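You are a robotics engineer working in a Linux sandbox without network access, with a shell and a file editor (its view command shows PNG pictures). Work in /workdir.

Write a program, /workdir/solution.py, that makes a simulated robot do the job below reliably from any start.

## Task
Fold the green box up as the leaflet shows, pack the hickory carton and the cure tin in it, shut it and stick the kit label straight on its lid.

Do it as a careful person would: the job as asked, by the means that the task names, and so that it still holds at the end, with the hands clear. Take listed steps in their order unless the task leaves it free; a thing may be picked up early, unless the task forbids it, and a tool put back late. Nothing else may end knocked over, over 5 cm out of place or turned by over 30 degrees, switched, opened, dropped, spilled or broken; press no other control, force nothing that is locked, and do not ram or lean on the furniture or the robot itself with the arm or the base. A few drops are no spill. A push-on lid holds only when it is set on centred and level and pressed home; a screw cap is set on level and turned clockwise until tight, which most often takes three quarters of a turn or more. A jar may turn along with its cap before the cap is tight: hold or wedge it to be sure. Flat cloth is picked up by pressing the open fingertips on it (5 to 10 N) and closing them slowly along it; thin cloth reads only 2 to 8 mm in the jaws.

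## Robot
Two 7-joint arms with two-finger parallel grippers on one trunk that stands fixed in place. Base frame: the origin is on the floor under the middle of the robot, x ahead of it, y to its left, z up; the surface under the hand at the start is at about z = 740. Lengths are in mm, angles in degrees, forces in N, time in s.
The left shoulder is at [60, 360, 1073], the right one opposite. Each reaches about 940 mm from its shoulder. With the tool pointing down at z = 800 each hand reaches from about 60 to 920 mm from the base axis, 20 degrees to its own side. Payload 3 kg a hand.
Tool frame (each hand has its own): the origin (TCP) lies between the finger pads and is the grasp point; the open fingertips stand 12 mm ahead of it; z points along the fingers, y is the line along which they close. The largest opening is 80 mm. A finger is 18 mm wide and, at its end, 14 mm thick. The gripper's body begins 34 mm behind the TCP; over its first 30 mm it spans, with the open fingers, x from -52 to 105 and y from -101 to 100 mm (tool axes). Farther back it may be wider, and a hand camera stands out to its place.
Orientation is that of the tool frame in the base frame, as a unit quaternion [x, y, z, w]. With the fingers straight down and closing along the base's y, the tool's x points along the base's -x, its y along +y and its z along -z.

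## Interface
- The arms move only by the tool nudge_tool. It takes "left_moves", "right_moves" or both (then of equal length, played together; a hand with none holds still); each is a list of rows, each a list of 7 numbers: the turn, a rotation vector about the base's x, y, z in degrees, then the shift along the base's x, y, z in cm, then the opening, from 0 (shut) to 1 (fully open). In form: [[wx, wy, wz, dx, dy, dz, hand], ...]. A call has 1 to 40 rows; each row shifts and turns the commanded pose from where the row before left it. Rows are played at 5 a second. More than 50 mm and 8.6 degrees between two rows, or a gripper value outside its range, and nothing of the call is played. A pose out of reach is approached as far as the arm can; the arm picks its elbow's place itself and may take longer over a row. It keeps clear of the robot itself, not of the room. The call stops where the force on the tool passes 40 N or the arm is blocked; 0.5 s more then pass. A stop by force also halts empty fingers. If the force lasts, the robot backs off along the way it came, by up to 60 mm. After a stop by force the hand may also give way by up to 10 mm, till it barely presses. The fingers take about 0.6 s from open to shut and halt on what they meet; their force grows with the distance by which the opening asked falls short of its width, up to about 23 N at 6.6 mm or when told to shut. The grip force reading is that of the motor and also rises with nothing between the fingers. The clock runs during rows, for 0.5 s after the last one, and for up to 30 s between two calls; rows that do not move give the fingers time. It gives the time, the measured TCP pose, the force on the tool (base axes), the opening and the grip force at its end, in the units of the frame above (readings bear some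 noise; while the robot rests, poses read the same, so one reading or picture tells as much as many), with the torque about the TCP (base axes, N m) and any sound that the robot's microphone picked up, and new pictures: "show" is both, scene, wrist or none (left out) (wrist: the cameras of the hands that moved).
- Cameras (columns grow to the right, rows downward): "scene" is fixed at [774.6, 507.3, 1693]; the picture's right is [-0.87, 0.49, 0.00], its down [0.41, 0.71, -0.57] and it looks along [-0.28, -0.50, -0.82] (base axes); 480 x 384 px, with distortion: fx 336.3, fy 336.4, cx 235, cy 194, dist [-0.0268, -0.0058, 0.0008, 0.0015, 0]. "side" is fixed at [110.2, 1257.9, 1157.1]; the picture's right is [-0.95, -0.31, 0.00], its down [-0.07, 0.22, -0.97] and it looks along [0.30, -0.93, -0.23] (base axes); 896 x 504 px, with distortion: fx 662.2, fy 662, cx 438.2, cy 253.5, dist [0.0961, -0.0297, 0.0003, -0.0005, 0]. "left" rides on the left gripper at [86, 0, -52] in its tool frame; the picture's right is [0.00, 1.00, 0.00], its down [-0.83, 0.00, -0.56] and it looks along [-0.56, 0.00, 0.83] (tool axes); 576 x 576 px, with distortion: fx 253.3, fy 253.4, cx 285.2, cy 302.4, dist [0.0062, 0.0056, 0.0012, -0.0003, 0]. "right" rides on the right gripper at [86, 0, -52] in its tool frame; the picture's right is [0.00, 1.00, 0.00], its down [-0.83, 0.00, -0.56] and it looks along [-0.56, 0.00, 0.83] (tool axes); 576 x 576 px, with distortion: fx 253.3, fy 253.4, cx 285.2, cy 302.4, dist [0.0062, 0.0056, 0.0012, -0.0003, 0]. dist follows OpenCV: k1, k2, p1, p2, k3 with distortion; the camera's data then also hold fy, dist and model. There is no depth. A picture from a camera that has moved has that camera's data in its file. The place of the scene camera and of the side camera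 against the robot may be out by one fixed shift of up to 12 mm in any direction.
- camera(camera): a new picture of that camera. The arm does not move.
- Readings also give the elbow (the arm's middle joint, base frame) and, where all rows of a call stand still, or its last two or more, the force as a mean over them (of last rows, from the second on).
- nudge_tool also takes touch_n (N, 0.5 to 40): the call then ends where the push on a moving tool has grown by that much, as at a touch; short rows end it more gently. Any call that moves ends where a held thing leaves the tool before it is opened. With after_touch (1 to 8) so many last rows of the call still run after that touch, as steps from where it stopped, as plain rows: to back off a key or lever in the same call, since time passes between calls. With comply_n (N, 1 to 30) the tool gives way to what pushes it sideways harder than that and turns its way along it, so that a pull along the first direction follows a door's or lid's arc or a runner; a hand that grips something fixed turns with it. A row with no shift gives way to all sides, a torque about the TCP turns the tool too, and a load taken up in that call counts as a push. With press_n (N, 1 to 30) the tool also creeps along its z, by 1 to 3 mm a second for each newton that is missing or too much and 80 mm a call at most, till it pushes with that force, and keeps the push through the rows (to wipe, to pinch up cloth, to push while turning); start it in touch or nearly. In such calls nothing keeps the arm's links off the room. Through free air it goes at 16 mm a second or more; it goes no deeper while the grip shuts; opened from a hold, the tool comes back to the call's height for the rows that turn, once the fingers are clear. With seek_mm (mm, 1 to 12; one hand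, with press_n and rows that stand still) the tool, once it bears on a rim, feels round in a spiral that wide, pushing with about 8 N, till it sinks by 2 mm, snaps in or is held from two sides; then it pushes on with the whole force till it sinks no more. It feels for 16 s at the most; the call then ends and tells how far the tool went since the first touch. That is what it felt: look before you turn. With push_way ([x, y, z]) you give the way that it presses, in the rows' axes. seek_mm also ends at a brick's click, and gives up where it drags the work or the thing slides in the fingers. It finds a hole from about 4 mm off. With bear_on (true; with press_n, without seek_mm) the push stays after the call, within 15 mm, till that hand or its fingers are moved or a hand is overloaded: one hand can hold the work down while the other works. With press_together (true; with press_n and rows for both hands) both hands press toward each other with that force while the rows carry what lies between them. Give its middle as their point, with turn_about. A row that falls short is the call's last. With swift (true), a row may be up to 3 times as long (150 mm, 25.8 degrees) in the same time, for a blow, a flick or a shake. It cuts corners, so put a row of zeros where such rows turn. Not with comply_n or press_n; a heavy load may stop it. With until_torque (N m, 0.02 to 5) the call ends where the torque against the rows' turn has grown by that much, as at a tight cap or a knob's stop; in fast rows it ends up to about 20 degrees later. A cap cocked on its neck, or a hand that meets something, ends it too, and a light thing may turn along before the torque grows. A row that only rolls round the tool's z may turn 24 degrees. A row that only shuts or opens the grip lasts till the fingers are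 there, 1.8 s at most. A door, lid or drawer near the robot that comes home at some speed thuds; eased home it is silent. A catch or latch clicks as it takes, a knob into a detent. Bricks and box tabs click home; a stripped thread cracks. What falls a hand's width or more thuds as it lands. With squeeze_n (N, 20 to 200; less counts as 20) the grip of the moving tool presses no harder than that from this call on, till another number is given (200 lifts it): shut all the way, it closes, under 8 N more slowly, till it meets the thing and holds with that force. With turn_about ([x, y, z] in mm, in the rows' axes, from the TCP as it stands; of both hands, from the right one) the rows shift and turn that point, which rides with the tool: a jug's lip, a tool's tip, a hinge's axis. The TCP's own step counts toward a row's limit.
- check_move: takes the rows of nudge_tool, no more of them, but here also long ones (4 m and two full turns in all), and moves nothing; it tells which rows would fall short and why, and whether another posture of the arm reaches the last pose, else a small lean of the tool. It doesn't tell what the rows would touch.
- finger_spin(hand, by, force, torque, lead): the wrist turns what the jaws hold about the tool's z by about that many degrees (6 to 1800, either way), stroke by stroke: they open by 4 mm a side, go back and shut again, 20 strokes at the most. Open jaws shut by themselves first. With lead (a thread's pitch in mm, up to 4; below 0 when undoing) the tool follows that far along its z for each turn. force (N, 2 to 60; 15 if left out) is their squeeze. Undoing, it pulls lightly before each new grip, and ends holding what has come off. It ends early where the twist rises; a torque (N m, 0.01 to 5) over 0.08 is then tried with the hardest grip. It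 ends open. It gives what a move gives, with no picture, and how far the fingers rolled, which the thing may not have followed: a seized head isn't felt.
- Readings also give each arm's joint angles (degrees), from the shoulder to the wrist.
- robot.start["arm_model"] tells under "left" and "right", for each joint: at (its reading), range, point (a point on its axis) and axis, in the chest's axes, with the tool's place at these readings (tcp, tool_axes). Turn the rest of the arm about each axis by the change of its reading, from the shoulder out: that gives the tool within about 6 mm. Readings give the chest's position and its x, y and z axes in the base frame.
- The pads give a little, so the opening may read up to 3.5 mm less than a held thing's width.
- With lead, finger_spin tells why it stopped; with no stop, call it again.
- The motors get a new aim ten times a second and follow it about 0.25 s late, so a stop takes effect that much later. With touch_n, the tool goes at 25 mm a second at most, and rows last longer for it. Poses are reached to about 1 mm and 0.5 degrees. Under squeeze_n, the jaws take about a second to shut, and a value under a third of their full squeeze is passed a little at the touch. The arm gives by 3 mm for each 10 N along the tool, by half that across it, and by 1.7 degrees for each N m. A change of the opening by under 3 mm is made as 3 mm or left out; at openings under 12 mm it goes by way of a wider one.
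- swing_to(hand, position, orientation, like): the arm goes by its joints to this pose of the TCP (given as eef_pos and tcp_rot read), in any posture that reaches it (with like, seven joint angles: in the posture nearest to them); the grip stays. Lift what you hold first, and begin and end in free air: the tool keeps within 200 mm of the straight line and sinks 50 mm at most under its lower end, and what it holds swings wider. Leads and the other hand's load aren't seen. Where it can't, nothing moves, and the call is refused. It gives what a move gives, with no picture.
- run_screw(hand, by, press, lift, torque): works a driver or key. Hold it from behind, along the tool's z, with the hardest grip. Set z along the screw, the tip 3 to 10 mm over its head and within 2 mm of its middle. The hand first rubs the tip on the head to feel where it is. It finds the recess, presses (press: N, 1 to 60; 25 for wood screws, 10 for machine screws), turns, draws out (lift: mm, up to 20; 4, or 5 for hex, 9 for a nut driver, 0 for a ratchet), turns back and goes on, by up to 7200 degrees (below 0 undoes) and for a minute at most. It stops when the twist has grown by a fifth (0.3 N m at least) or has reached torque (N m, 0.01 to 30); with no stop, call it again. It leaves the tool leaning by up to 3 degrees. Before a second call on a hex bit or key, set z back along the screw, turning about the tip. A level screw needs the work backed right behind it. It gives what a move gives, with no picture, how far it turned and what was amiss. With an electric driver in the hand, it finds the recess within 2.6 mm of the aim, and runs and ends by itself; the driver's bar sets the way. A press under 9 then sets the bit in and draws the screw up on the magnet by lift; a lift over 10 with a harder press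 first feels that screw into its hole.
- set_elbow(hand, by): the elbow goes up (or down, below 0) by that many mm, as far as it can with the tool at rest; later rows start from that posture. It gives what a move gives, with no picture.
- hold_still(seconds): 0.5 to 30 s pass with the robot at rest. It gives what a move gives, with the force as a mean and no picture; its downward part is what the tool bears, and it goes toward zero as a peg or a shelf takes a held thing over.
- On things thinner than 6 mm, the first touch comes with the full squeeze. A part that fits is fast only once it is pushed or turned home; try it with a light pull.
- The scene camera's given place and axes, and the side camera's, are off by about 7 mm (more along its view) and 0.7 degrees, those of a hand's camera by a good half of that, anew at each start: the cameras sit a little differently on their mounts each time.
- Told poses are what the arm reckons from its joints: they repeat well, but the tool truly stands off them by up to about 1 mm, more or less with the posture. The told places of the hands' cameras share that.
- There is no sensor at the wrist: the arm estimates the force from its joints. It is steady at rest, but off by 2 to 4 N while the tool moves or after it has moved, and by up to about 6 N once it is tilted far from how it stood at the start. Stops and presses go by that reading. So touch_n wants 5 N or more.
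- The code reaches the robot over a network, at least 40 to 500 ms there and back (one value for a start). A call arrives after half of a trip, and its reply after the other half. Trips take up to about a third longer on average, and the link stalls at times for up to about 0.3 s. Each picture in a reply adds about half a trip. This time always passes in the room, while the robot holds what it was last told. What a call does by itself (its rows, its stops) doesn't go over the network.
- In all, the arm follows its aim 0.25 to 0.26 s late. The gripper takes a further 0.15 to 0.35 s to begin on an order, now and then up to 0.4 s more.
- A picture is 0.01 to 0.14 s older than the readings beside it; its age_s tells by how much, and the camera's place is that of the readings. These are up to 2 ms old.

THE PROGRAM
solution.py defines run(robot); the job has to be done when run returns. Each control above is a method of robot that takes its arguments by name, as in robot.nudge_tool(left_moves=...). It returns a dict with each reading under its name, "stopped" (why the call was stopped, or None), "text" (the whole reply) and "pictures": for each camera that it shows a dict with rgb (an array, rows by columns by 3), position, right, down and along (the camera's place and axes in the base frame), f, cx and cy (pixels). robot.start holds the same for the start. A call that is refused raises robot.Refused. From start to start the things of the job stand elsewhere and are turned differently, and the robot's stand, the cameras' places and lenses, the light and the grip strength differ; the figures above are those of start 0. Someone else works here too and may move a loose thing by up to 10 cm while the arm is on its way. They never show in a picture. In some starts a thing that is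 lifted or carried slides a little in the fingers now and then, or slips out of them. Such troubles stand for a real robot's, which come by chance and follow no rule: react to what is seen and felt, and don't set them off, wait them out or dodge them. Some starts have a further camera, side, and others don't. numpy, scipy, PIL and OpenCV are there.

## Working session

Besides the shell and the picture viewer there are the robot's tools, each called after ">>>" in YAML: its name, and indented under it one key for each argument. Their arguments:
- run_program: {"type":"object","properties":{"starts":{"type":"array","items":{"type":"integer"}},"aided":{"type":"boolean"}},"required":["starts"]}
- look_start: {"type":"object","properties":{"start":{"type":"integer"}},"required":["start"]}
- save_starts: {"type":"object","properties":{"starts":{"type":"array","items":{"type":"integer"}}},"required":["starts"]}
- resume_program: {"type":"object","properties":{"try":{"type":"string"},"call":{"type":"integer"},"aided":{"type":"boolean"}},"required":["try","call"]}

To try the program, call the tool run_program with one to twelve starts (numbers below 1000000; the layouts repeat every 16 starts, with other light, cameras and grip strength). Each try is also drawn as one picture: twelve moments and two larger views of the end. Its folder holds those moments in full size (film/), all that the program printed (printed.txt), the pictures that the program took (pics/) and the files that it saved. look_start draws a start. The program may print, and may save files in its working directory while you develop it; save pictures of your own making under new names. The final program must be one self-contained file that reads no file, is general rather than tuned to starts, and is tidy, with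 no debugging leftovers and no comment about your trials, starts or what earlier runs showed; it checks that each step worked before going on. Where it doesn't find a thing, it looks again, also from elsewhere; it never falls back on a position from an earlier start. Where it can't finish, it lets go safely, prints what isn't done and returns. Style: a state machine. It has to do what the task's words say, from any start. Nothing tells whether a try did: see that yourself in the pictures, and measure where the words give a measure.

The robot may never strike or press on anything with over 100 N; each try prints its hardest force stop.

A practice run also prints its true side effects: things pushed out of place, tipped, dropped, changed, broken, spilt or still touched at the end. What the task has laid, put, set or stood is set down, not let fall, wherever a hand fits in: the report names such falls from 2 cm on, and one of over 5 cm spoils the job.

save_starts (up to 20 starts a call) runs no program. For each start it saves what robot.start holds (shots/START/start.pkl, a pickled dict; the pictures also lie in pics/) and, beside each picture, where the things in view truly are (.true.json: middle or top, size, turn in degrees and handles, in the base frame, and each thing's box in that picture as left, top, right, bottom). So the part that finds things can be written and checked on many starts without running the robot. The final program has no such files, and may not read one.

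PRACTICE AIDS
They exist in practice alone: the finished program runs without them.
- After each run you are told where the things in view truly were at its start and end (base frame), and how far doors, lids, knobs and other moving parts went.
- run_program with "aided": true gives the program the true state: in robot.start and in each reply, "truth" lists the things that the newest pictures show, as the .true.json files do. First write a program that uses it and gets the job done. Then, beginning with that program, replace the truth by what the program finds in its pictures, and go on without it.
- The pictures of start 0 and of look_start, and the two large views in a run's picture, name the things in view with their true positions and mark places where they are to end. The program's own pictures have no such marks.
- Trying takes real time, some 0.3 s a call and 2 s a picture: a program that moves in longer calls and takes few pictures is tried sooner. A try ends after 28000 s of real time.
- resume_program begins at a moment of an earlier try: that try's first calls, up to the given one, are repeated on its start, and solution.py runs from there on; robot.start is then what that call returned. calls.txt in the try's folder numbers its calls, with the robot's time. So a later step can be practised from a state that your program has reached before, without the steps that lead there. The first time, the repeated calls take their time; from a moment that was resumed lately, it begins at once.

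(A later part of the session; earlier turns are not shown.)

>>> run_program:
  starts: [176,177,178,179,180,181,182,183,184,185,188,190]
  aided: true

```text
start 176: the program ran to its end; ended at 872 s after 354 calls; force stops 1, the hardest at 40 N; side effects: none; picture: runs/127_start176/film.png
truly, at the start (base frame, mm): green box middle [406.0, 74.0, 741.0], turned -97.0 degrees; hickory carton middle [616.0, 306.0, 750.0], turned -112.0 degrees; green box inside top [410.0, 73.0, 743.0], turned -97.0 degrees; cure tin middle [514.0, 432.0, 750.0], turned -70.0 degrees; kit label middle [393.0, -383.0, 815.0], turned -61.0 degrees; green box right back ear middle [486.0, -73.0, 741.0], turned to 0.0 degrees (shut 90.0, open 0.0); green box right outer wall middle [388.0, -66.0, 741.0], turned to 0.0 degrees (shut 90.0, open 0.0); green box right wall top middle [383.0, -102.0, 741.0], turned to 0.0 degrees (shut 90.0, open 0.0); green box right lid wing middle [587.0, -72.0, 741.0], turned to 0.0 degrees (shut 90.0, open 0.0); green box back wall middle [505.0, 61.0, 741.0], turned to -0.0 degrees (shut 90.0, open 0.0); green box right inner wall middle [379.0, -137.0, 741.0], turned to 0.0 degrees (shut 90.0, open 0.0); green box left back ear middle [521.0, 195.0, 741.0], turned to 0.0 degrees (shut 90.0, open 0.0); green box left lid wing middle [618.0, 169.0, 741.0], turned to 0.0 degrees (shut 90.0, open 0.0); green box left inner wall middle [434.0, 284.0, 741.0], turned to 0.0 degrees (shut 90.0, open 0.0); green box lid middle [601.0, 48.0, 741.0], turned to -0.0 degrees (shut 90.0, open 0.0); green box left wall top middle [429.0, 249.0, 741.0], turned to 0.0 degrees (shut 90.0, open 0.0)
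truly, at the end (base frame, mm): green box middle [501.0, 19.0, 741.0], turned -71.0 degrees; hickory carton middle [518.0, -20.0, 753.0], turned -162.0 degrees; green box inside top [505.0, 20.0, 743.0], turned -71.0 degrees; cure tin middle [491.0, 60.0, 753.0], turned 19.0 degrees; kit label middle [393.0, -383.0, 815.0], turned -61.0 degrees; label feeder middle [416.0, -370.0, 777.0], turned -61.0 degrees; hopper sleeve middle [592.0, -780.0, 795.0], turned -90.0 degrees; strainer basket middle [422.0, -780.0, 754.0], turned -90.0 degrees; green box right front ear middle [500.0, -92.0, 773.0], turned to 89.6 degrees (shut 90.0, open 0.0); green box right wall top middle [535.0, -81.0, 807.0], turned to 82.5 degrees (shut 90.0, open 0.0); filter lid middle [507.0, -615.0, 759.0], turned -90.0 degrees; green box right outer wall middle [536.0, -84.0, 774.0], turned to 89.6 degrees (shut 90.0, open 0.0); green box right inner wall middle [533.0, -77.0, 775.0], turned to 96.8 degrees (shut 90.0, open 0.0); green box right lid wing middle [532.0, -73.0, 780.0], turned to 89.8 degrees (shut 90.0, open 0.0); drippings crock middle [532.0, -970.0, 816.0], turned -90.0 degrees; red seal disc middle [372.0, -910.0, 743.0], turned -90.0 degrees
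truly, parts that move: green box right back ear turns from 90 (shut) to 0 (open) degrees: 0 at the start, -2.4 to 163.1 on the way, 89.6 at the end; green box right outer wall turns from 90 (shut) to 0 (open) degrees: 0 at the start, 0 to 91.4 on the way, 89.6 at the end; green box right wall top turns from 90 (shut) to 0 (open) degrees: 0 at the start, -0.1 to 82.6 on the way, 82.5 at the end; green box right lid wing turns from 90 (shut) to 0 (open) degrees: 0 at the start, 0 to 165.3 on the way, 89.8 at the end; green box back wall turns from 90 (shut) to 0 (open) degrees: -0 at the start, -0 to 91.2 on the way, 90.6 at the end; green box right inner wall turns from 90 (shut) to 0 (open) degrees: 0 at the start, 0 to 109.4 on the way, 96.8 at the end; green box left back ear turns from 90 (shut) to 0 (open) degrees: 0 at the start, -1.2 to 159.2 on the way, 89.6 at the end; green box left lid wing turns from 90 (shut) to 0 (open) degrees: 0 at the start, 0 to 165.2 on the way, 89.9 at the end

start 177: the program ran to its end; ended at 726 s after 273 calls; force stops 12, the hardest at 51 N; side effects: none; picture: runs/127_start177/film.png
truly, at the start (base frame, mm): green box middle [488.0, 8.0, 741.0], turned -87.0 degrees; hickory carton middle [673.0, 293.0, 750.0], turned -88.0 degrees; green box inside top [492.0, 8.0, 743.0], turned -87.0 degrees; cure tin middle [503.0, 460.0, 750.0], turned -61.0 degrees; kit label middle [603.0, -306.0, 815.0], turned -118.0 degrees; green box right wall top middle [499.0, -169.0, 741.0], turned to 0.0 degrees (shut 90.0, open 0.0); green box right outer wall middle [497.0, -133.0, 741.0], turned to 0.0 degrees (shut 90.0, open 0.0); green box right inner wall middle [501.0, -204.0, 741.0], turned to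 0.0 degrees (shut 90.0, open 0.0); green box right back ear middle [594.0, -121.0, 741.0], turned to 0.0 degrees (shut 90.0, open 0.0); green box left inner wall middle [476.0, 220.0, 741.0], turned to 0.0 degrees (shut 90.0, open 0.0); green box left wall top middle [478.0, 184.0, 741.0], turned to 0.0 degrees (shut 90.0, open 0.0); green box right front ear middle [399.0, -132.0, 741.0], turned to -0.0 degrees (shut 90.0, open 0.0); label feeder middle [626.0, -318.0, 777.0], turned -118.0 degrees; green box left outer wall middle [480.0, 149.0, 741.0], turned to 0.0 degrees (shut 90.0, open 0.0); green box left front ear middle [383.0, 137.0, 741.0], turned to -0.0 degrees (shut 90.0, open 0.0); green box back wall middle [587.0, 13.0, 741.0], turned to -0.0 degrees (shut 90.0, open 0.0)
truly, at the end (base frame, mm): green box middle [472.0, 222.0, 741.0], turned -84.0 degrees; hickory carton middle [800.0, 450.0, 750.0], turned -90.0 degrees; green box inside top [476.0, 222.0, 743.0], turned -84.0 degrees; cure tin middle [697.0, 463.0, 750.0], turned -91.0 degrees; kit label middle [603.0, -306.0, 815.0], turned -118.0 degrees; green box tuck flap middle [622.0, 237.0, 949.0], turned to 1.5 degrees (shut 90.0, open 0.0); green box lid middle [589.0, 234.0, 861.0], turned to 3.8 degrees (shut 90.0, open 0.0); green box left lid wing middle [576.0, 355.0, 862.0], turned to 0.3 degrees (shut 90.0, open 0.0); green box right lid wing middle [601.0, 113.0, 862.0], turned to 0.0 degrees (shut 90.0, open 0.0); green box right inner wall middle [484.0, 103.0, 812.0], turned to 65.5 degrees (shut 90.0, open 0.0); green box right wall top middle [487.0, 74.0, 796.0], turned to 39.7 degrees (shut 90.0, open 0.0); green box right front ear middle [441.0, 109.0, 777.0],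 turned to 82.9 degrees (shut 90.0, open 0.0); green box right back ear middle [535.0, 124.0, 782.0], turned to 92.4 degrees (shut 90.0, open 0.0); green box left back ear middle [513.0, 336.0, 782.0], turned to 82.2 degrees (shut 90.0, open 0.0); green box right outer wall middle [485.0, 94.0, 767.0], turned to 51.2 degrees (shut 90.0, open 0.0); green box back wall middle [552.0, 230.0, 771.0], turned to 65.1 degrees (shut 90.0, open 0.0)
truly, parts that move: green box right wall top turns from 90 (shut) to 0 (open) degrees: 0 at the start, -0.1 to 70.4 on the way, 39.7 at the end; green box right outer wall turns from 90 (shut) to 0 (open) degrees: 0 at the start, 0 to 92.9 on the way, 51.2 at the end; green box right inner wall turns from 90 (shut) to 0 (open) degrees: 0 at the start, 0 to 120.9 on the way, 65.5 at the end; green box right back ear turns from 90 (shut) to 0 (open) degrees: 0 at the start, -2.3 to 158.9 on the way, 92.4 at the end; green box left inner wall turns from 90 (shut) to 0 (open) degrees: 0 at the start, 0 to 6 on the way, 1.1 at the end; green box left wall top turns from 90 (shut) to 0 (open) degrees: 0 at the start, 0 to 6.9 on the way, 1.1 at the end; green box right front ear turns from 90 (shut) to 0 (open) degrees: -0 at the start, -29.7 to 161.7 on the way, 82.9 at the end; green box left outer wall turns from 90 (shut) to 0 (open) degrees: 0 at the start, 0 to 89.3 on the way, 36.6 at the end

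start 178: the program ran to its end; ended at 695 s after 275 calls; force stops 17, the hardest at 57 N; side effects: none; picture: runs/127_start178/film.png
truly, at the start (base frame, mm): green box middle [398.0, 124.0, 741.0], turned -126.0 degrees; hickory carton middle [592.0, 423.0, 750.0], turned 120.0 degrees; green box inside top [401.0, 121.0, 743.0], turned -126.0 degrees; cure tin middle [334.0, 430.0, 750.0], turned -97.0 degrees; kit label middle [327.0, -272.0, 815.0], turned -113.0 degrees; green box right back ear middle [396.0, -43.0, 741.0], turned to 0.0 degrees (shut 90.0, open 0.0); green box right lid wing middle [485.0, -91.0, 741.0], turned to 0.0 degrees (shut 90.0, open 0.0); green box right outer wall middle [314.0, 10.0, 741.0], turned to 0.0 degrees (shut 90.0, open 0.0); green box right wall top middle [293.0, -19.0, 741.0], turned to 0.0 degrees (shut 90.0, open 0.0); green box back wall middle [478.0, 65.0, 741.0], turned to -0.0 degrees (shut 90.0, open 0.0); green box left front ear middle [399.0, 290.0, 741.0], turned to -0.0 degrees (shut 90.0, open 0.0); green box right inner wall middle [272.0, -47.0, 741.0], turned to 0.0 degrees (shut 90.0, open 0.0); green box lid middle [556.0, 7.0, 741.0], turned to -0.0 degrees (shut 90.0, open 0.0); green box left inner wall middle [524.0, 294.0, 741.0], turned to 0.0 degrees (shut 90.0, open 0.0); green box left wall top middle [503.0, 266.0, 741.0], turned to 0.0 degrees (shut 90.0, open 0.0); green box right front ear middle [239.0, 73.0, 741.0], turned to -0.0 degrees (shut 90.0, open 0.0)
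truly, at the end (base frame, mm): green box middle [456.0, 216.0, 741.0], turned -87.0 degrees; hickory carton middle [665.0, 444.0, 750.0], turned 90.0 degrees; green box inside top [460.0, 216.0, 743.0], turned -87.0 degrees; cure tin middle [392.0, 523.0, 750.0], turned -180.0 degrees; kit label middle [327.0, -272.0, 815.0], turned -113.0 degrees; green box tuck flap middle [578.0, 221.0, 958.0], turned to 1.3 degrees (shut 90.0, open 0.0); green box lid middle [560.0, 221.0, 866.0], turned to 9.9 degrees (shut 90.0, open 0.0); green box left lid wing middle [554.0, 342.0, 867.0], turned to 0.3 degrees (shut 90.0, open 0.0); green box right lid wing middle [566.0, 99.0, 867.0], turned to -0.5 degrees (shut 90.0, open 0.0); green box right inner wall middle [462.0, 95.0, 817.0], turned to 40.3 degrees (shut 90.0, open 0.0); green box right wall top middle [463.0, 67.0, 795.0], turned to 54.5 degrees (shut 90.0, open 0.0); green box right front ear middle [413.0, 105.0, 781.0], turned to 83.3 degrees (shut 90.0, open 0.0); green box right back ear middle [511.0, 113.0, 782.0], turned to 89.4 degrees (shut 90.0, open 0.0); green box left back ear middle [501.0, 327.0, 781.0], turned to 81.6 degrees (shut 90.0, open 0.0); green box back wall middle [535.0, 219.0, 772.0], turned to 68.4 degrees (shut 90.0, open 0.0); green box right outer wall middle [462.0, 87.0, 767.0], turned to 51.0 degrees (shut 90.0, open 0.0)
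truly, parts that move: green box right back ear turns from 90 (shut) to 0 (open) degrees: 0 at the start, -2.7 to 164.4 on the way, 89.4 at the end; green box right lid wing turns from 90 (shut) to 0 (open) degrees: 0 at the start, -0.5 to 0.5 on the way, -0.5 at the end; green box right outer wall turns from 90 (shut) to 0 (open) degrees: 0 at the start, 0 to 96.1 on the way, 51 at the end; green box right wall top turns from 90 (shut) to 0 (open) degrees: 0 at the start, -0.1 to 116.4 on the way, 54.5 at the end; green box back wall turns from 90 (shut) to 0 (open) degrees: -0 at the start, -0 to 116.4 on the way, 68.4 at the end; green box left front ear turns from 90 (shut) to 0 (open) degrees: -0 at the start, -0.3 to 158.8 on the way, 80.6 at the end; green box right inner wall turns from 90 (shut) to 0 (open) degrees: 0 at the start, 0 to 79.4 on the way, 40.3 at the end; green box lid turns from 90 (shut) to 0 (open) degrees: -0 at the start, -0 to 26.5 on the way, 9.9 at the end

start 179: the program ran to its end; ended at 797 s after 330 calls; force stops 11, the hardest at 50 N; side effects: none; picture: runs/127_start179/film.png
truly, at the start (base frame, mm): green box middle [435.0, 110.0, 741.0], turned -120.0 degrees; hickory carton middle [671.0, 350.0, 750.0], turned -95.0 degrees; green box inside top [438.0, 108.0, 743.0], turned -120.0 degrees; cure tin middle [385.0, 348.0, 750.0], turned 67.0 degrees; kit label middle [498.0, -247.0, 815.0], turned -116.0 degrees; green box left front ear middle [417.0, 276.0, 741.0], turned to -0.0 degrees (shut 90.0, open 0.0); green box right back ear middle [452.0, -55.0, 741.0], turned to 0.0 degrees (shut 90.0, open 0.0); green box right lid wing middle [546.0, -94.0, 741.0], turned to 0.0 degrees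 (shut 90.0, open 0.0); green box left wall top middle [523.0, 264.0, 742.0], turned to 0.0 degrees (shut 90.0, open 0.0); green box left inner wall middle [540.0, 294.0, 742.0], turned to 0.0 degrees (shut 90.0, open 0.0); green box left outer wall middle [505.0, 232.0, 742.0], turned to 0.0 degrees (shut 90.0, open 0.0); label feeder middle [521.0, -258.0, 777.0], turned -116.0 degrees; green box right outer wall middle [364.0, -12.0, 741.0], turned to 0.0 degrees (shut 90.0, open 0.0); green box right wall top middle [346.0, -43.0, 741.0], turned to 0.0 degrees (shut 90.0, open 0.0); green box back wall middle [521.0, 61.0, 741.0], turned to 0.0 degrees (shut 90.0, open 0.0); green box right inner wall middle [329.0, -74.0, 741.0], turned to 0.0 degrees (shut 90.0, open 0.0)
truly, at the end (base frame, mm): green box middle [463.0, 235.0, 741.0], turned -87.0 degrees; hickory carton middle [691.0, 440.0, 750.0], turned 180.0 degrees; green box inside top [467.0, 235.0, 743.0], turned -87.0 degrees; cure tin middle [660.0, 559.0, 750.0], turned -91.0 degrees; kit label middle [498.0, -247.0, 815.0], turned -116.0 degrees; green box left lid wing middle [567.0, 363.0, 865.0], turned to 0.5 degrees (shut 90.0, open 0.0); green box right lid wing middle [581.0, 121.0, 865.0], turned to -0.4 degrees (shut 90.0, open 0.0); green box left inner wall middle [452.0, 427.0, 803.0], turned to 1.1 degrees (shut 90.0, open 0.0); green box right inner wall middle [470.0, 119.0, 810.0], turned to 70.4 degrees (shut 90.0, open 0.0); green box right wall top middle [472.0, 88.0, 797.0], turned to 38.8 degrees (shut 90.0, open 0.0); green box tuck flap middle [600.0, 243.0, 954.0], turned to 1.0 degrees (shut 90.0, open 0.0); green box left wall top middle [454.0, 399.0, 781.0], turned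 to 1.0 degrees (shut 90.0, open 0.0); green box right front ear middle [426.0, 123.0, 778.0], turned to 80.7 degrees (shut 90.0, open 0.0); green box right outer wall middle [471.0, 108.0, 768.0], turned to 53.1 degrees (shut 90.0, open 0.0); green box left back ear middle [508.0, 347.0, 782.0], turned to 81.6 degrees (shut 90.0, open 0.0); green box right back ear middle [520.0, 133.0, 782.0], turned to 89.5 degrees (shut 90.0, open 0.0)
truly, parts that move: green box left front ear turns from 90 (shut) to 0 (open) degrees: -0 at the start, -13.3 to 157.7 on the way, 79.7 at the end; green box right back ear turns from 90 (shut) to 0 (open) degrees: 0 at the start, -2.7 to 161 on the way, 89.5 at the end; green box right lid wing turns from 90 (shut) to 0 (open) degrees: 0 at the start, -0.4 to 0.6 on the way, -0.4 at the end; green box left wall top turns from 90 (shut) to 0 (open) degrees: 0 at the start, 0 to 7.2 on the way, 1 at the end; green box left inner wall turns from 90 (shut) to 0 (open) degrees: 0 at the start, 0 to 6.4 on the way, 1.1 at the end; green box left outer wall turns from 90 (shut) to 0 (open) degrees: 0 at the start, 0 to 89 on the way, 35.4 at the end; green box right outer wall turns from 90 (shut) to 0 (open) degrees: 0 at the start, 0 to 94.1 on the way, 53.1 at the end; green box right wall top turns from 90 (shut) to 0 (open) degrees: 0 at the start, -0.1 to 69.6 on the way, 38.8 at the end

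start 180: the program ran to its end; ended at 854 s after 320 calls; force stops 0; side effects: none; picture: runs/127_start180/film.png
truly, at the start (base frame, mm): green box middle [593.0, 121.0, 742.0], turned 172.0 degrees; hickory carton middle [726.0, 368.0, 750.0], turned 84.0 degrees; green box inside top [592.0, 117.0, 743.0], turned 172.0 degrees; cure tin middle [550.0, 325.0, 750.0], turned 117.0 degrees; kit label middle [552.0, -361.0, 815.0], turned -128.0 degrees; green box tuck flap middle [554.0, -166.0, 742.0], turned to 0.0 degrees (shut 90.0, open 0.0); green box lid middle [567.0, -73.0, 742.0], turned to -0.0 degrees (shut 90.0, open 0.0); green box left lid wing middle [687.0, -91.0, 742.0], turned to -0.0 degrees (shut 90.0, open 0.0); label feeder middle [573.0, -377.0, 777.0], turned -128.0 degrees; green box right front ear middle [472.0, 236.0, 742.0], turned to -0.0 degrees (shut 90.0, open 0.0); green box right lid wing middle [446.0, -59.0, 742.0], turned to 0.0 degrees (shut 90.0, open 0.0); green box back wall middle [580.0, 23.0, 742.0], turned to -0.0 degrees (shut 90.0, open 0.0); green box left back ear middle [714.0, 7.0, 742.0], turned to -0.0 degrees (shut 90.0, open 0.0); green box right wall top middle [418.0, 145.0, 742.0], turned to -0.0 degrees (shut 90.0, open 0.0); green box right inner wall middle [383.0, 150.0, 742.0], turned to -0.0 degrees (shut 90.0, open 0.0); green box right outer wall middle [453.0, 140.0, 742.0], turned to -0.0 degrees (shut 90.0, open 0.0)
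truly, at the end (base frame, mm): green box middle [499.0, 51.0, 741.0], turned -90.0 degrees; hickory carton middle [502.0, 9.0, 753.0], turned -1.0 degrees; green box inside top [503.0, 51.0, 743.0], turned -90.0 degrees; cure tin middle [502.0, 91.0, 753.0], turned 179.0 degrees; kit label middle [552.0, -361.0, 815.0], turned -128.0 degrees; label feeder middle [573.0, -377.0, 777.0], turned -128.0 degrees; green box left wall top middle [500.0, 156.0, 807.0], turned to 89.8 degrees (shut 90.0, open 0.0); green box left lid wing middle [500.0, 147.0, 780.0], turned to 90.9 degrees (shut 90.0, open 0.0); green box left outer wall middle [500.0, 159.0, 774.0], turned to 89.6 degrees (shut 90.0, open 0.0); green box left inner wall middle [500.0, 152.0, 775.0], turned to 89.6 degrees (shut 90.0, open 0.0); green box left back ear middle [536.0, 156.0, 772.0], turned to 89.6 degrees (shut 90.0, open 0.0); green box left front ear middle [463.0, 156.0, 773.0], turned to 89.6 degrees (shut 90.0, open 0.0); green box right wall top middle [499.0, -54.0, 807.0], turned to 88.0 degrees (shut 90.0, open 0.0); green box right back ear middle [535.0, -54.0, 772.0], turned to 89.6 degrees (shut 90.0, open 0.0); green box right outer wall middle [499.0, -58.0, 774.0], turned to 89.6 degrees (shut 90.0, open 0.0); green box right lid wing middle [499.0, -46.0, 780.0], turned to 91.1 degrees (shut 90.0, open 0.0)
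truly, parts that move: green box tuck flap turns from 90 (shut) to 0 (open) degrees: 0 at the start, -0.7 to 115.4 on the way, 88.1 at the end; green box lid turns from 90 (shut) to 0 (open) degrees: -0 at the start, -67.7 to 91.5 on the way, 91.5 at the end; green box left lid wing turns from 90 (shut) to 0 (open) degrees: -0 at the start, -0 to 165.6 on the way, 90.9 at the end; green box right front ear turns from 90 (shut) to 0 (open) degrees: -0 at the start, -49.3 to 161.4 on the way, 89.6 at the end; green box right lid wing turns from 90 (shut) to 0 (open) degrees: 0 at the start, 0 to 166.1 on the way, 91.1 at the end; green box back wall turns from 90 (shut) to 0 (open) degrees: -0 at the start, -0 to 91.2 on the way, 90.6 at the end; green box left back ear turns from 90 (shut) to 0 (open) degrees: -0 at the start, -1.2 to 160.9 on the way, 89.6 at the end; green box right wall top turns from 90 (shut) to 0 (open) degrees: -0 at the start, -0 to 89.9 on the way, 88 at the end

start 181: the program ran to its end; ended at 981 s after 368 calls; force stops 1, the hardest at 40 N; side effects: none; picture: runs/127_start181/film.png
truly, at the start (base frame, mm): green box middle [469.0, 20.0, 741.0], turned -125.0 degrees; hickory carton middle [439.0, 367.0, 750.0], turned -105.0 degrees; green box inside top [472.0, 18.0, 743.0], turned -125.0 degrees; cure tin middle [692.0, 286.0, 750.0], turned -97.0 degrees; kit label middle [367.0, -332.0, 815.0], turned -78.0 degrees; green box back wall middle [550.0, -37.0, 741.0], turned to -0.0 degrees (shut 90.0, open 0.0); green box right back ear middle [472.0, -146.0, 741.0], turned to 0.0 degrees (shut 90.0, open 0.0); green box lid middle [630.0, -93.0, 741.0], turned to -0.0 degrees (shut 90.0,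 open 0.0); green box right lid wing middle [562.0, -193.0, 741.0], turned to 0.0 degrees (shut 90.0, open 0.0); green box right outer wall middle [388.0, -95.0, 741.0], turned to 0.0 degrees (shut 90.0, open 0.0); green box tuck flap middle [707.0, -146.0, 741.0], turned to -0.0 degrees (shut 90.0, open 0.0); green box right wall top middle [368.0, -125.0, 741.0], turned to 0.0 degrees (shut 90.0, open 0.0); green box left lid wing middle [701.0, 6.0, 741.0], turned to 0.0 degrees (shut 90.0, open 0.0); green box left back ear middle [627.0, 75.0, 741.0], turned to 0.0 degrees (shut 90.0, open 0.0); green box right inner wall middle [348.0, -154.0, 741.0], turned to 0.0 degrees (shut 90.0, open 0.0); green box left front ear middle [466.0, 187.0, 741.0], turned to -0.0 degrees (shut 90.0, open 0.0)
truly, at the end (base frame, mm): green box middle [501.0, 22.0, 741.0], turned -70.0 degrees; hickory carton middle [519.0, -17.0, 753.0], turned -159.0 degrees; green box inside top [505.0, 24.0, 743.0], turned -70.0 degrees; cure tin middle [490.0, 63.0, 753.0], turned -159.0 degrees; kit label middle [507.0, 2.0, 806.0], turned -70.0 degrees; green box right wall top middle [537.0, -77.0, 807.0], turned to 88.4 degrees (shut 90.0, open 0.0); green box left wall top middle [465.0, 121.0, 807.0], turned to 90.3 degrees (shut 90.0, open 0.0); green box left back ear middle [499.0, 133.0, 772.0], turned to 89.6 degrees (shut 90.0, open 0.0); green box right front ear middle [503.0, -89.0, 773.0], turned to 89.6 degrees (shut 90.0, open 0.0); label feeder middle [392.0, -326.0, 777.0], turned -78.0 degrees; green box right outer wall middle [539.0, -80.0, 774.0], turned to 89.6 degrees (shut 90.0, open 0.0); green box right lid wing middle [534.0, -67.0, 780.0], turned to 93.5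 degrees (shut 90.0, open 0.0); green box left lid wing middle [469.0, 113.0, 780.0], turned to 91.1 degrees (shut 90.0, open 0.0); green box left outer wall middle [464.0, 124.0, 774.0], turned to 89.6 degrees (shut 90.0, open 0.0); green box right inner wall middle [536.0, -73.0, 775.0], turned to 91.0 degrees (shut 90.0, open 0.0); green box left inner wall middle [467.0, 117.0, 774.0], turned to 89.0 degrees (shut 90.0, open 0.0)
truly, parts that move: green box back wall turns from 90 (shut) to 0 (open) degrees: -0 at the start, -0 to 91.2 on the way, 90.6 at the end; green box right back ear turns from 90 (shut) to 0 (open) degrees: 0 at the start, -2.2 to 163 on the way, 89.6 at the end; green box lid turns from 90 (shut) to 0 (open) degrees: -0 at the start, -66.2 to 91.5 on the way, 91.5 at the end; green box right lid wing turns from 90 (shut) to 0 (open) degrees: 0 at the start, 0 to 169.6 on the way, 93.5 at the end; green box right outer wall turns from 90 (shut) to 0 (open) degrees: 0 at the start, 0 to 90.4 on the way, 89.6 at the end; green box tuck flap turns from 90 (shut) to 0 (open) degrees: -0 at the start, -1 to 115.5 on the way, 88.1 at the end; green box right wall top turns from 90 (shut) to 0 (open) degrees: 0 at the start, -0.3 to 91 on the way, 88.4 at the end; green box left lid wing turns from 90 (shut) to 0 (open) degrees: 0 at the start, 0 to 165.6 on the way, 91.1 at the end

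start 182: the program ran to its end; ended at 842 s after 351 calls; force stops 2, the hardest at 40 N; side effects: none; picture: runs/127_start182/film.png
truly, at the start (base frame, mm): green box middle [520.0, 25.0, 741.0], turned -56.0 degrees; hickory carton middle [563.0, 283.0, 752.0], turned -85.0 degrees; green box inside top [524.0, 27.0, 743.0], turned -56.0 degrees; cure tin middle [508.0, 396.0, 750.0], turned -11.0 degrees; kit label middle [519.0, -405.0, 815.0], turned -93.0 degrees; green box right front ear middle [515.0, -142.0, 741.0], turned to -0.0 degrees (shut 90.0, open 0.0); green box right outer wall middle [599.0, -92.0, 741.0], turned to 0.0 degrees (shut 90.0, open 0.0); green box right wall top middle [619.0, -122.0, 741.0], turned to 0.0 degrees (shut 90.0, open 0.0); green box right inner wall middle [639.0, -151.0, 741.0], turned to 0.0 degrees (shut 90.0, open 0.0); green box left back ear middle [526.0, 191.0, 741.0], turned to 0.0 degrees (shut 90.0, open 0.0); green box left wall top middle [421.0, 171.0, 741.0], turned to 0.0 degrees (shut 90.0, open 0.0); green box left inner wall middle [401.0, 201.0, 741.0], turned to 0.0 degrees (shut 90.0, open 0.0); green box left outer wall middle [441.0, 142.0, 741.0], turned to 0.0 degrees (shut 90.0, open 0.0); green box front wall middle [438.0, -30.0, 741.0], turned to 0.0 degrees (shut 90.0, open 0.0); green box left lid wing middle [616.0, 236.0, 741.0], turned to -0.0 degrees (shut 90.0, open 0.0); green box right back ear middle [677.0, -32.0, 741.0], turned to 0.0 degrees (shut 90.0, open 0.0)
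truly, at the end (base frame, mm): green box middle [499.0, 49.0, 741.0], turned -91.0 degrees; hickory carton middle [503.0, 7.0, 753.0], turned 0.0 degrees; green box inside top [503.0, 49.0, 743.0], turned -91.0 degrees; cure tin middle [501.0, 91.0, 753.0], turned 1.0 degrees; kit label middle [500.0, 31.0, 806.0], turned -91.0 degrees; green box left wall top middle [500.0, 154.0, 807.0], turned to 90.4 degrees (shut 90.0, open 0.0); green box right wall top middle [497.0, -56.0, 807.0], turned to 88.8 degrees (shut 90.0, open 0.0); green box left lid wing middle [500.0, 146.0, 780.0], turned to 90.1 degrees (shut 90.0, open 0.0); green box left outer wall middle [500.0, 158.0, 774.0], turned to 89.6 degrees (shut 90.0, open 0.0); green box right lid wing middle [498.0, -48.0, 780.0], turned to 89.7 degrees (shut 90.0, open 0.0); green box right outer wall middle [497.0, -59.0, 774.0], turned to 89.6 degrees (shut 90.0, open 0.0); green box left inner wall middle [500.0, 150.0, 774.0], turned to 89.0 degrees (shut 90.0, open 0.0); green box left back ear middle [536.0, 154.0, 772.0], turned to 89.6 degrees (shut 90.0, open 0.0); green box right inner wall middle [497.0, -52.0, 775.0], turned to 90.6 degrees (shut 90.0, open 0.0); green box right back ear middle [533.0, -57.0, 772.0], turned to 89.6 degrees (shut 90.0, open 0.0); green box left front ear middle [463.0, 155.0, 773.0], turned to 89.6 degrees (shut 90.0, open 0.0)
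truly, parts that move: green box right front ear turns from 90 (shut) to 0 (open) degrees: -0 at the start, -50.8 to 160.8 on the way, 89.6 at the end; green box right outer wall turns from 90 (shut) to 0 (open) degrees: 0 at the start, 0 to 90.7 on the way, 89.6 at the end; green box right wall top turns from 90 (shut) to 0 (open) degrees: 0 at the start, -0.1 to 90.5 on the way, 88.8 at the end; green box right inner wall turns from 90 (shut) to 0 (open) degrees: 0 at the start, 0 to 108.2 on the way, 90.6 at the end; green box left back ear turns from 90 (shut) to 0 (open) degrees: 0 at the start, -1.2 to 163.3 on the way, 89.6 at the end; green box left wall top turns from 90 (shut) to 0 (open) degrees: 0 at the start, 0 to 99.3 on the way, 90.4 at the end; green box left inner wall turns from 90 (shut) to 0 (open) degrees: 0 at the start, 0 to 104.2 on the way, 89 at the end; green box left outer wall turns from 90 (shut) to 0 (open) degrees: 0 at the start, 0 to 90.4 on the way, 89.6 at the end

start 183: the program ran to its end; ended at 883 s after 341 calls; force stops 1, the hardest at 40 N; side effects: none; picture: runs/127_start183/film.png
truly, at the start (base frame, mm): green box middle [492.0, 143.0, 742.0], turned -93.0 degrees; hickory carton middle [733.0, 451.0, 750.0], turned -71.0 degrees; green box inside top [496.0, 143.0, 743.0], turned -93.0 degrees; cure tin middle [520.0, 409.0, 752.0], turned -25.0 degrees; kit label middle [486.0, -282.0, 815.0], turned -123.0 degrees; green box right inner wall middle [480.0, -69.0, 742.0], turned to -0.0 degrees (shut 90.0, open 0.0); green box right wall top middle [482.0, -34.0, 742.0], turned to -0.0 degrees (shut 90.0, open 0.0); green box right outer wall middle [484.0, 2.0, 742.0], turned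 to 0.0 degrees (shut 90.0, open 0.0); green box right front ear middle [387.0, 14.0, 742.0], turned to -0.0 degrees (shut 90.0, open 0.0); green box right back ear middle [582.0, 3.0, 741.0], turned to 0.0 degrees (shut 90.0, open 0.0); green box left inner wall middle [504.0, 355.0, 742.0], turned to -0.0 degrees (shut 90.0, open 0.0); green box left wall top middle [502.0, 319.0, 742.0], turned to -0.0 degrees (shut 90.0, open 0.0); green box left front ear middle [402.0, 283.0, 742.0], turned to -0.0 degrees (shut 90.0, open 0.0); green box left outer wall middle [500.0, 284.0, 742.0], turned to 0.0 degrees (shut 90.0, open 0.0); label feeder middle [507.0, -297.0, 777.0], turned -123.0 degrees; green box right lid wing middle [683.0, 11.0, 741.0], turned to 0.0 degrees (shut 90.0, open 0.0)
truly, at the end (base frame, mm): green box middle [500.0, 49.0, 741.0], turned -91.0 degrees; hickory carton middle [502.0, 7.0, 753.0], turned -3.0 degrees; green box inside top [504.0, 49.0, 743.0], turned -91.0 degrees; cure tin middle [503.0, 89.0, 753.0], turned 0.0 degrees; kit label middle [501.0, 29.0, 806.0], turned -91.0 degrees; green box left wall top middle [501.0, 154.0, 807.0], turned to 85.9 degrees (shut 90.0, open 0.0); green box right wall top middle [498.0, -57.0, 807.0], turned to 87.8 degrees (shut 90.0, open 0.0); label feeder middle [507.0, -297.0, 777.0], turned -123.0 degrees; green box left outer wall middle [502.0, 157.0, 774.0], turned to 89.6 degrees (shut 90.0, open 0.0); green box left lid wing middle [502.0, 144.0, 780.0], turned to 92.8 degrees (shut 90.0, open 0.0); green box right outer wall middle [498.0, -60.0, 774.0], turned to 89.6 degrees (shut 90.0, open 0.0); green box right lid wing middle [499.0, -47.0, 780.0], turned to 93.0 degrees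 (shut 90.0, open 0.0); green box left inner wall middle [501.0, 150.0, 775.0], turned to 93.4 degrees (shut 90.0, open 0.0); green box left back ear middle [538.0, 153.0, 772.0], turned to 89.6 degrees (shut 90.0, open 0.0); green box right inner wall middle [498.0, -53.0, 775.0], turned to 91.6 degrees (shut 90.0, open 0.0); green box right back ear middle [534.0, -57.0, 772.0], turned to 89.6 degrees (shut 90.0, open 0.0)
truly, parts that move: green box right inner wall turns from 90 (shut) to 0 (open) degrees: -0 at the start, -0 to 112.8 on the way, 91.6 at the end; green box right wall top turns from 90 (shut) to 0 (open) degrees: -0 at the start, -0 to 99 on the way, 87.8 at the end; green box right outer wall turns from 90 (shut) to 0 (open) degrees: 0 at the start, 0 to 90.4 on the way, 89.6 at the end; green box right front ear turns from 90 (shut) to 0 (open) degrees: -0 at the start, -49.4 to 159 on the way, 89.6 at the end; green box right back ear turns from 90 (shut) to 0 (open) degrees: 0 at the start, -2.3 to 162.5 on the way, 89.6 at the end; green box left inner wall turns from 90 (shut) to 0 (open) degrees: -0 at the start, -0 to 110.4 on the way, 93.4 at the end; green box left wall top turns from 90 (shut) to 0 (open) degrees: -0 at the start, -0 to 99.4 on the way, 85.9 at the end; green box left front ear turns from 90 (shut) to 0 (open) degrees: -0 at the start, -53.3 to 161.4 on the way, 89.6 at the end

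start 184: the program ran to its end; ended at 937 s after 352 calls; force stops 0; side effects: none; picture: runs/127_start184/film.png
truly, at the start (base frame, mm): green box middle [512.0, 53.0, 741.0], turned -118.0 degrees; hickory carton middle [766.0, 357.0, 750.0], turned 112.0 degrees; green box inside top [516.0, 51.0, 743.0], turned -118.0 degrees; cure tin middle [595.0, 391.0, 750.0], turned 48.0 degrees; kit label middle [685.0, -277.0, 815.0], turned -65.0 degrees; green box right lid wing middle [629.0, -148.0, 741.0], turned to 0.0 degrees (shut 90.0, open 0.0); green box right back ear middle [534.0, -112.0, 741.0], turned to 0.0 degrees (shut 90.0, open 0.0); green box lid middle [685.0, -41.0, 741.0], turned to -0.0 degrees (shut 90.0, open 0.0); label feeder middle [708.0, -266.0, 777.0], turned -65.0 degrees; green box back wall middle [599.0, 6.0, 741.0], turned to -0.0 degrees (shut 90.0, open 0.0); green box tuck flap middle [768.0, -85.0, 741.0], turned to -0.0 degrees (shut 90.0, open 0.0); green box right outer wall middle [445.0, -71.0, 741.0], turned to 0.0 degrees (shut 90.0, open 0.0); green box right wall top middle [428.0, -103.0, 741.0], turned to 0.0 degrees (shut 90.0, open 0.0); green box right inner wall middle [411.0, -134.0, 741.0], turned to 0.0 degrees (shut 90.0, open 0.0); green box left lid wing middle [744.0, 66.0, 741.0], turned to 0.0 degrees (shut 90.0, open 0.0); green box left front ear middle [490.0, 218.0, 741.0], turned to -0.0 degrees (shut 90.0, open 0.0)
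truly, at the end (base frame, mm): green box middle [500.0, 48.0, 741.0], turned -90.0 degrees; hickory carton middle [502.0, 6.0, 753.0], turned -179.0 degrees; green box inside top [504.0, 48.0, 743.0], turned -90.0 degrees; cure tin middle [502.0, 89.0, 753.0], turned 0.0 degrees; kit label middle [500.0, 28.0, 806.0], turned -91.0 degrees; green box left wall top middle [500.0, 153.0, 807.0], turned to 89.4 degrees (shut 90.0, open 0.0); green box right wall top middle [500.0, -57.0, 807.0], turned to 89.5 degrees (shut 90.0, open 0.0); green box left outer wall middle [500.0, 156.0, 774.0], turned to 89.6 degrees (shut 90.0, open 0.0); green box right lid wing middle [500.0, -48.0, 780.0], turned to 92.0 degrees (shut 90.0, open 0.0); green box right outer wall middle [500.0, -61.0, 774.0], turned to 89.6 degrees (shut 90.0, open 0.0); green box left lid wing middle [500.0, 144.0, 780.0], turned to 92.6 degrees (shut 90.0, open 0.0); green box left inner wall middle [500.0, 149.0, 775.0], turned to 90.0 degrees (shut 90.0, open 0.0); green box right inner wall middle [500.0, -54.0, 775.0], turned to 89.8 degrees (shut 90.0, open 0.0); green box left back ear middle [536.0, 153.0, 772.0], turned to 89.6 degrees (shut 90.0, open 0.0); green box right back ear middle [536.0, -57.0, 772.0], turned to 89.6 degrees (shut 90.0, open 0.0); green box left front ear middle [463.0, 153.0, 773.0], turned to 89.6 degrees (shut 90.0, open 0.0)
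truly, parts that move: green box right lid wing turns from 90 (shut) to 0 (open) degrees: 0 at the start, 0 to 166.5 on the way, 92 at the end; green box right back ear turns from 90 (shut) to 0 (open) degrees: 0 at the start, -2.1 to 163.7 on the way, 89.6 at the end; green box lid turns from 90 (shut) to 0 (open) degrees: -0 at the start, -67.3 to 91.5 on the way, 91.5 at the end; green box back wall turns from 90 (shut) to 0 (open) degrees: -0 at the start, -0 to 91.2 on the way, 90.6 at the end; green box tuck flap turns from 90 (shut) to 0 (open) degrees: -0 at the start, -0.8 to 125 on the way, 88.1 at the end; green box right outer wall turns from 90 (shut) to 0 (open) degrees: 0 at the start, 0 to 90.4 on the way, 89.6 at the end; green box right wall top turns from 90 (shut) to 0 (open) degrees: 0 at the start, 0 to 91.6 on the way, 89.5 at the end; green box right inner wall turns from 90 (shut) to 0 (open) degrees: 0 at the start, 0 to 104 on the way, 89.8 at the end

start 185: the program ran to its end; ended at 903 s after 337 calls; force stops 0; side effects: none; picture: runs/127_start185/film.png
truly, at the start (base frame, mm): green box middle [527.0, -31.0, 742.0], turned -64.0 degrees; hickory carton middle [655.0, 325.0, 750.0], turned -121.0 degrees; green box inside top [531.0, -29.0, 743.0], turned -64.0 degrees; cure tin middle [513.0, 359.0, 750.0], turned 60.0 degrees; kit label middle [452.0, -319.0, 815.0], turned -111.0 degrees; green box right back ear middle [674.0, -109.0, 742.0], turned to -0.0 degrees (shut 90.0, open 0.0); green box right outer wall middle [589.0, -157.0, 742.0], turned to 0.0 degrees (shut 90.0, open 0.0); green box right wall top middle [605.0, -189.0, 742.0], turned to -0.0 degrees (shut 90.0, open 0.0);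 green box right inner wall middle [621.0, -221.0, 742.0], turned to -0.0 degrees (shut 90.0, open 0.0); green box left lid wing middle [651.0, 166.0, 742.0], turned to 0.0 degrees (shut 90.0, open 0.0); green box right lid wing middle [758.0, -52.0, 742.0], turned to 0.0 degrees (shut 90.0, open 0.0); green box right front ear middle [499.0, -195.0, 742.0], turned to -0.0 degrees (shut 90.0, open 0.0); green box left back ear middle [555.0, 134.0, 742.0], turned to -0.0 degrees (shut 90.0, open 0.0); green box back wall middle [616.0, 13.0, 742.0], turned to 0.0 degrees (shut 90.0, open 0.0); label feeder middle [477.0, -329.0, 777.0], turned -111.0 degrees; green box lid middle [703.0, 56.0, 742.0], turned to -0.0 degrees (shut 90.0, open 0.0)
truly, at the end (base frame, mm): green box middle [501.0, 48.0, 741.0], turned -91.0 degrees; hickory carton middle [504.0, 6.0, 753.0], turned 179.0 degrees; green box inside top [505.0, 48.0, 743.0], turned -91.0 degrees; cure tin middle [503.0, 88.0, 753.0], turned 0.0 degrees; kit label middle [501.0, 28.0, 806.0], turned -92.0 degrees; green box right wall top middle [499.0, -57.0, 807.0], turned to 82.8 degrees (shut 90.0, open 0.0); green box left wall top middle [503.0, 154.0, 807.0], turned to 88.5 degrees (shut 90.0, open 0.0); label feeder middle [477.0, -329.0, 777.0], turned -111.0 degrees; green box left outer wall middle [503.0, 157.0, 774.0], turned to 89.6 degrees (shut 90.0, open 0.0); green box left lid wing middle [504.0, 144.0, 780.0], turned to 92.2 degrees (shut 90.0, open 0.0); green box right outer wall middle [499.0, -60.0, 774.0], turned to 89.6 degrees (shut 90.0, open 0.0); green box right lid wing middle [500.0, -47.0, 780.0], turned to 93.6 degrees (shut 90.0, open 0.0); green box right inner wall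 middle [499.0, -53.0, 775.0], turned to 96.5 degrees (shut 90.0, open 0.0); green box right back ear middle [535.0, -57.0, 772.0], turned to 89.6 degrees (shut 90.0, open 0.0); green box left inner wall middle [503.0, 150.0, 775.0], turned to 90.8 degrees (shut 90.0, open 0.0); green box left back ear middle [539.0, 153.0, 772.0], turned to 89.6 degrees (shut 90.0, open 0.0)
truly, parts that move: green box right back ear turns from 90 (shut) to 0 (open) degrees: -0 at the start, -2.5 to 161.7 on the way, 89.6 at the end; green box right outer wall turns from 90 (shut) to 0 (open) degrees: 0 at the start, 0 to 90.4 on the way, 89.6 at the end; green box right wall top turns from 90 (shut) to 0 (open) degrees: -0 at the start, -0.1 to 83.1 on the way, 82.8 at the end; green box right inner wall turns from 90 (shut) to 0 (open) degrees: -0 at the start, -0 to 110.9 on the way, 96.5 at the end; green box left lid wing turns from 90 (shut) to 0 (open) degrees: 0 at the start, 0 to 166.7 on the way, 92.2 at the end; green box right lid wing turns from 90 (shut) to 0 (open) degrees: 0 at the start, 0 to 169.9 on the way, 93.6 at the end; green box right front ear turns from 90 (shut) to 0 (open) degrees: -0 at the start, -50.4 to 159.6 on the way, 89.6 at the end; green box left back ear turns from 90 (shut) to 0 (open) degrees: -0 at the start, -1.3 to 160.2 on the way, 89.6 at the end

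start 188: the program ran to its end; ended at 858 s after 367 calls; force stops 2, the hardest at 40 N; side effects: none; picture: runs/127_start188/film.png
truly, at the start (base frame, mm): green box middle [722.0, 80.0, 742.0], turned 70.0 degrees; hickory carton middle [671.0, 468.0, 750.0], turned 157.0 degrees; green box inside top [719.0, 82.0, 743.0], turned 70.0 degrees; cure tin middle [503.0, 339.0, 750.0], turned 119.0 degrees; kit label middle [699.0, -276.0, 815.0], turned -54.0 degrees; green box right lid wing middle [578.0, 262.0, 742.0], turned to -0.0 degrees (shut 90.0, open 0.0); green box left lid wing middle [495.0, 34.0, 742.0], turned to -0.0 degrees (shut 90.0, open 0.0); green box left back ear middle [584.0, -13.0, 742.0], turned to -0.0 degrees (shut 90.0, open 0.0); green box right back ear middle [677.0, 240.0, 742.0], turned to -0.0 degrees (shut 90.0, open 0.0); green box left inner wall middle [650.0, -119.0, 742.0], turned to -0.0 degrees (shut 90.0, open 0.0); green box left wall top middle [662.0, -86.0, 742.0], turned to -0.0 degrees (shut 90.0, open 0.0); green box tuck flap middle [450.0, 179.0, 742.0], turned to 0.0 degrees (shut 90.0, open 0.0); green box left outer wall middle [674.0, -52.0, 742.0], turned to 0.0 degrees (shut 90.0, open 0.0); green box lid middle [538.0, 147.0, 742.0], turned to -0.0 degrees (shut 90.0, open 0.0); green box back wall middle [629.0, 114.0, 742.0], turned to -0.0 degrees (shut 90.0, open 0.0); green box right inner wall middle [795.0, 280.0, 742.0], turned to -0.0 degrees (shut 90.0, open 0.0)
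truly, at the end (base frame, mm): green box middle [521.0, 56.0, 741.0], turned -91.0 degrees; hickory carton middle [522.0, 14.0, 753.0], turned 179.0 degrees; green box inside top [525.0, 56.0, 743.0], turned -91.0 degrees; cure tin middle [523.0, 98.0, 753.0], turned 180.0 degrees; kit label middle [521.0, 36.0, 806.0], turned -91.0 degrees; green box right wall top middle [520.0, -49.0, 807.0], turned to 80.3 degrees (shut 90.0, open 0.0); green box left wall top middle [523.0, 161.0, 806.0], turned to 90.6 degrees (shut 90.0, open 0.0); green box left lid wing middle [523.0, 153.0, 780.0], turned to 89.4 degrees (shut 90.0, open 0.0); green box right lid wing middle [520.0, -42.0, 780.0], turned to 89.1 degrees (shut 90.0, open 0.0); green box left outer wall middle [523.0, 164.0, 774.0], turned to 89.6 degrees (shut 90.0, open 0.0); green box right outer wall middle [520.0, -53.0, 774.0], turned to 89.7 degrees (shut 90.0, open 0.0); green box right inner wall middle [520.0, -46.0, 776.0], turned to 98.9 degrees (shut 90.0, open 0.0); green box left inner wall middle [523.0, 157.0, 774.0], turned to 88.8 degrees (shut 90.0, open 0.0); green box right back ear middle [556.0, -50.0, 772.0], turned to 89.6 degrees (shut 90.0, open 0.0); green box left back ear middle [559.0, 160.0, 772.0], turned to 89.6 degrees (shut 90.0, open 0.0); green box left front ear middle [486.0, 161.0, 773.0], turned to 89.6 degrees (shut 90.0, open 0.0)
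truly, parts that move: green box right lid wing turns from 90 (shut) to 0 (open) degrees: -0 at the start, -0 to 165.4 on the way, 89.1 at the end; green box left lid wing turns from 90 (shut) to 0 (open) degrees: -0 at the start, -0 to 165.1 on the way, 89.4 at the end; green box left back ear turns from 90 (shut) to 0 (open) degrees: -0 at the start, -1.3 to 157.7 on the way, 89.6 at the end; green box right back ear turns from 90 (shut) to 0 (open) degrees: -0 at the start, -2.2 to 163.6 on the way, 89.6 at the end; green box left inner wall turns from 90 (shut) to 0 (open) degrees: -0 at the start, -0 to 108.6 on the way, 88.8 at the end; green box left wall top turns from 90 (shut) to 0 (open) degrees: -0 at the start, -0.1 to 99.4 on the way, 90.6 at the end; green box tuck flap turns from 90 (shut) to 0 (open) degrees: 0 at the start, -1.8 to 112.7 on the way, 88.1 at the end; green box left outer wall turns from 90 (shut) to 0 (open) degrees: 0 at the start, 0 to 90.4 on the way, 89.6 at the end

start 190: the program ran to its end; ended at 188 s after 70 calls; force stops 0; side effects: none; picture: runs/127_start190/film.png
truly, at the start (base frame, mm): green box middle [633.0, 55.0, 742.0], turned 105.0 degrees; hickory carton middle [707.0, 597.0, 750.0], turned 52.0 degrees; green box inside top [629.0, 54.0, 743.0], turned 105.0 degrees; cure tin middle [572.0, 352.0, 750.0], turned -81.0 degrees; kit label middle [566.0, -254.0, 815.0], turned -58.0 degrees; label feeder middle [588.0, -241.0, 777.0], turned -58.0 degrees; green box left inner wall middle [687.0, -151.0, 742.0], turned to -0.0 degrees (shut 90.0, open 0.0); green box left wall top middle [678.0, -116.0, 742.0], turned to -0.0 degrees (shut 90.0, open 0.0); green box left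 outer wall middle [669.0, -82.0, 742.0], turned to 0.0 degrees (shut 90.0, open 0.0); green box left back ear middle [573.0, -101.0, 742.0], turned to -0.0 degrees (shut 90.0, open 0.0); green box left front ear middle [762.0, -51.0, 742.0], turned to -0.0 degrees (shut 90.0, open 0.0); green box left lid wing middle [472.0, -113.0, 742.0], turned to -0.0 degrees (shut 90.0, open 0.0); green box right inner wall middle [580.0, 260.0, 742.0], turned to -0.0 degrees (shut 90.0, open 0.0); green box back wall middle [537.0, 30.0, 742.0], turned to -0.0 degrees (shut 90.0, open 0.0); green box right wall top middle [588.0, 226.0, 742.0], turned to -0.0 degrees (shut 90.0, open 0.0); green box front wall middle [729.0, 80.0, 742.0], turned to -0.0 degrees (shut 90.0, open 0.0)
truly, at the end (base frame, mm): green box middle [562.0, 120.0, 742.0], turned -92.0 degrees; hickory carton middle [707.0, 597.0, 750.0], turned 52.0 degrees; green box inside top [566.0, 120.0, 743.0], turned -92.0 degrees; cure tin middle [712.0, 444.0, 750.0], turned 0.0 degrees; kit label middle [566.0, -254.0, 815.0], turned -58.0 degrees; green box left front ear middle [470.0, 258.0, 742.0], turned to 0.5 degrees (shut 90.0, open 0.0); green box right back ear middle [655.0, -19.0, 742.0], turned to 0.5 degrees (shut 90.0, open 0.0); green box right wall top middle [555.0, -57.0, 742.0], turned to 0.3 degrees (shut 90.0, open 0.0); green box right inner wall middle [554.0, -92.0, 742.0], turned to 0.3 degrees (shut 90.0, open 0.0); label feeder middle [588.0, -241.0, 777.0], turned -58.0 degrees; green box left wall top middle [569.0, 297.0, 742.0], turned to 0.3 degrees (shut 90.0, open 0.0); green box right outer wall middle [557.0, -21.0, 742.0], turned to 0.0 degrees (shut 90.0, open 0.0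); green box left inner wall middle [571.0, 332.0, 742.0], turned to 0.1 degrees (shut 90.0, open 0.0); green box left outer wall middle [568.0, 261.0, 742.0], turned to 0.0 degrees (shut 90.0, open 0.0); green box right lid wing middle [755.0, -9.0, 742.0], turned to 0.1 degrees (shut 90.0, open 0.0); green box front wall middle [464.0, 124.0, 742.0], turned to 0.2 degrees (shut 90.0, open 0.0)
truly, parts that move: green box left inner wall turns from 90 (shut) to 0 (open) degrees: -0 at the start, -0 to 0.1 on the way, 0.1 at the end; green box left wall top turns from 90 (shut) to 0 (open) degrees: -0 at the start, -0 to 0.3 on the way, 0.3 at the end; green box left outer wall turns from 90 (shut) to 0 (open) degrees: 0 at the start, 0 to 0.1 on the way, 0 at the end; green box left back ear turns from 90 (shut) to 0 (open) degrees: -0 at the start, -0 to 0.2 on the way, 0.1 at the end; green box left front ear turns from 90 (shut) to 0 (open) degrees: -0 at the start, -0 to 0.9 on the way, 0.5 at the end; green box left lid wing turns from 90 (shut) to 0 (open) degrees: -0 at the start, -0 to -0 on the way, -0 at the end; green box right inner wall turns from 90 (shut) to 0 (open) degrees: -0 at the start, -0 to 0.3 on the way, 0.3 at the end; green box back wall turns from 90 (shut) to 0 (open) degrees: -0 at the start, -0 to -0 on the way, -0 at the end
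```

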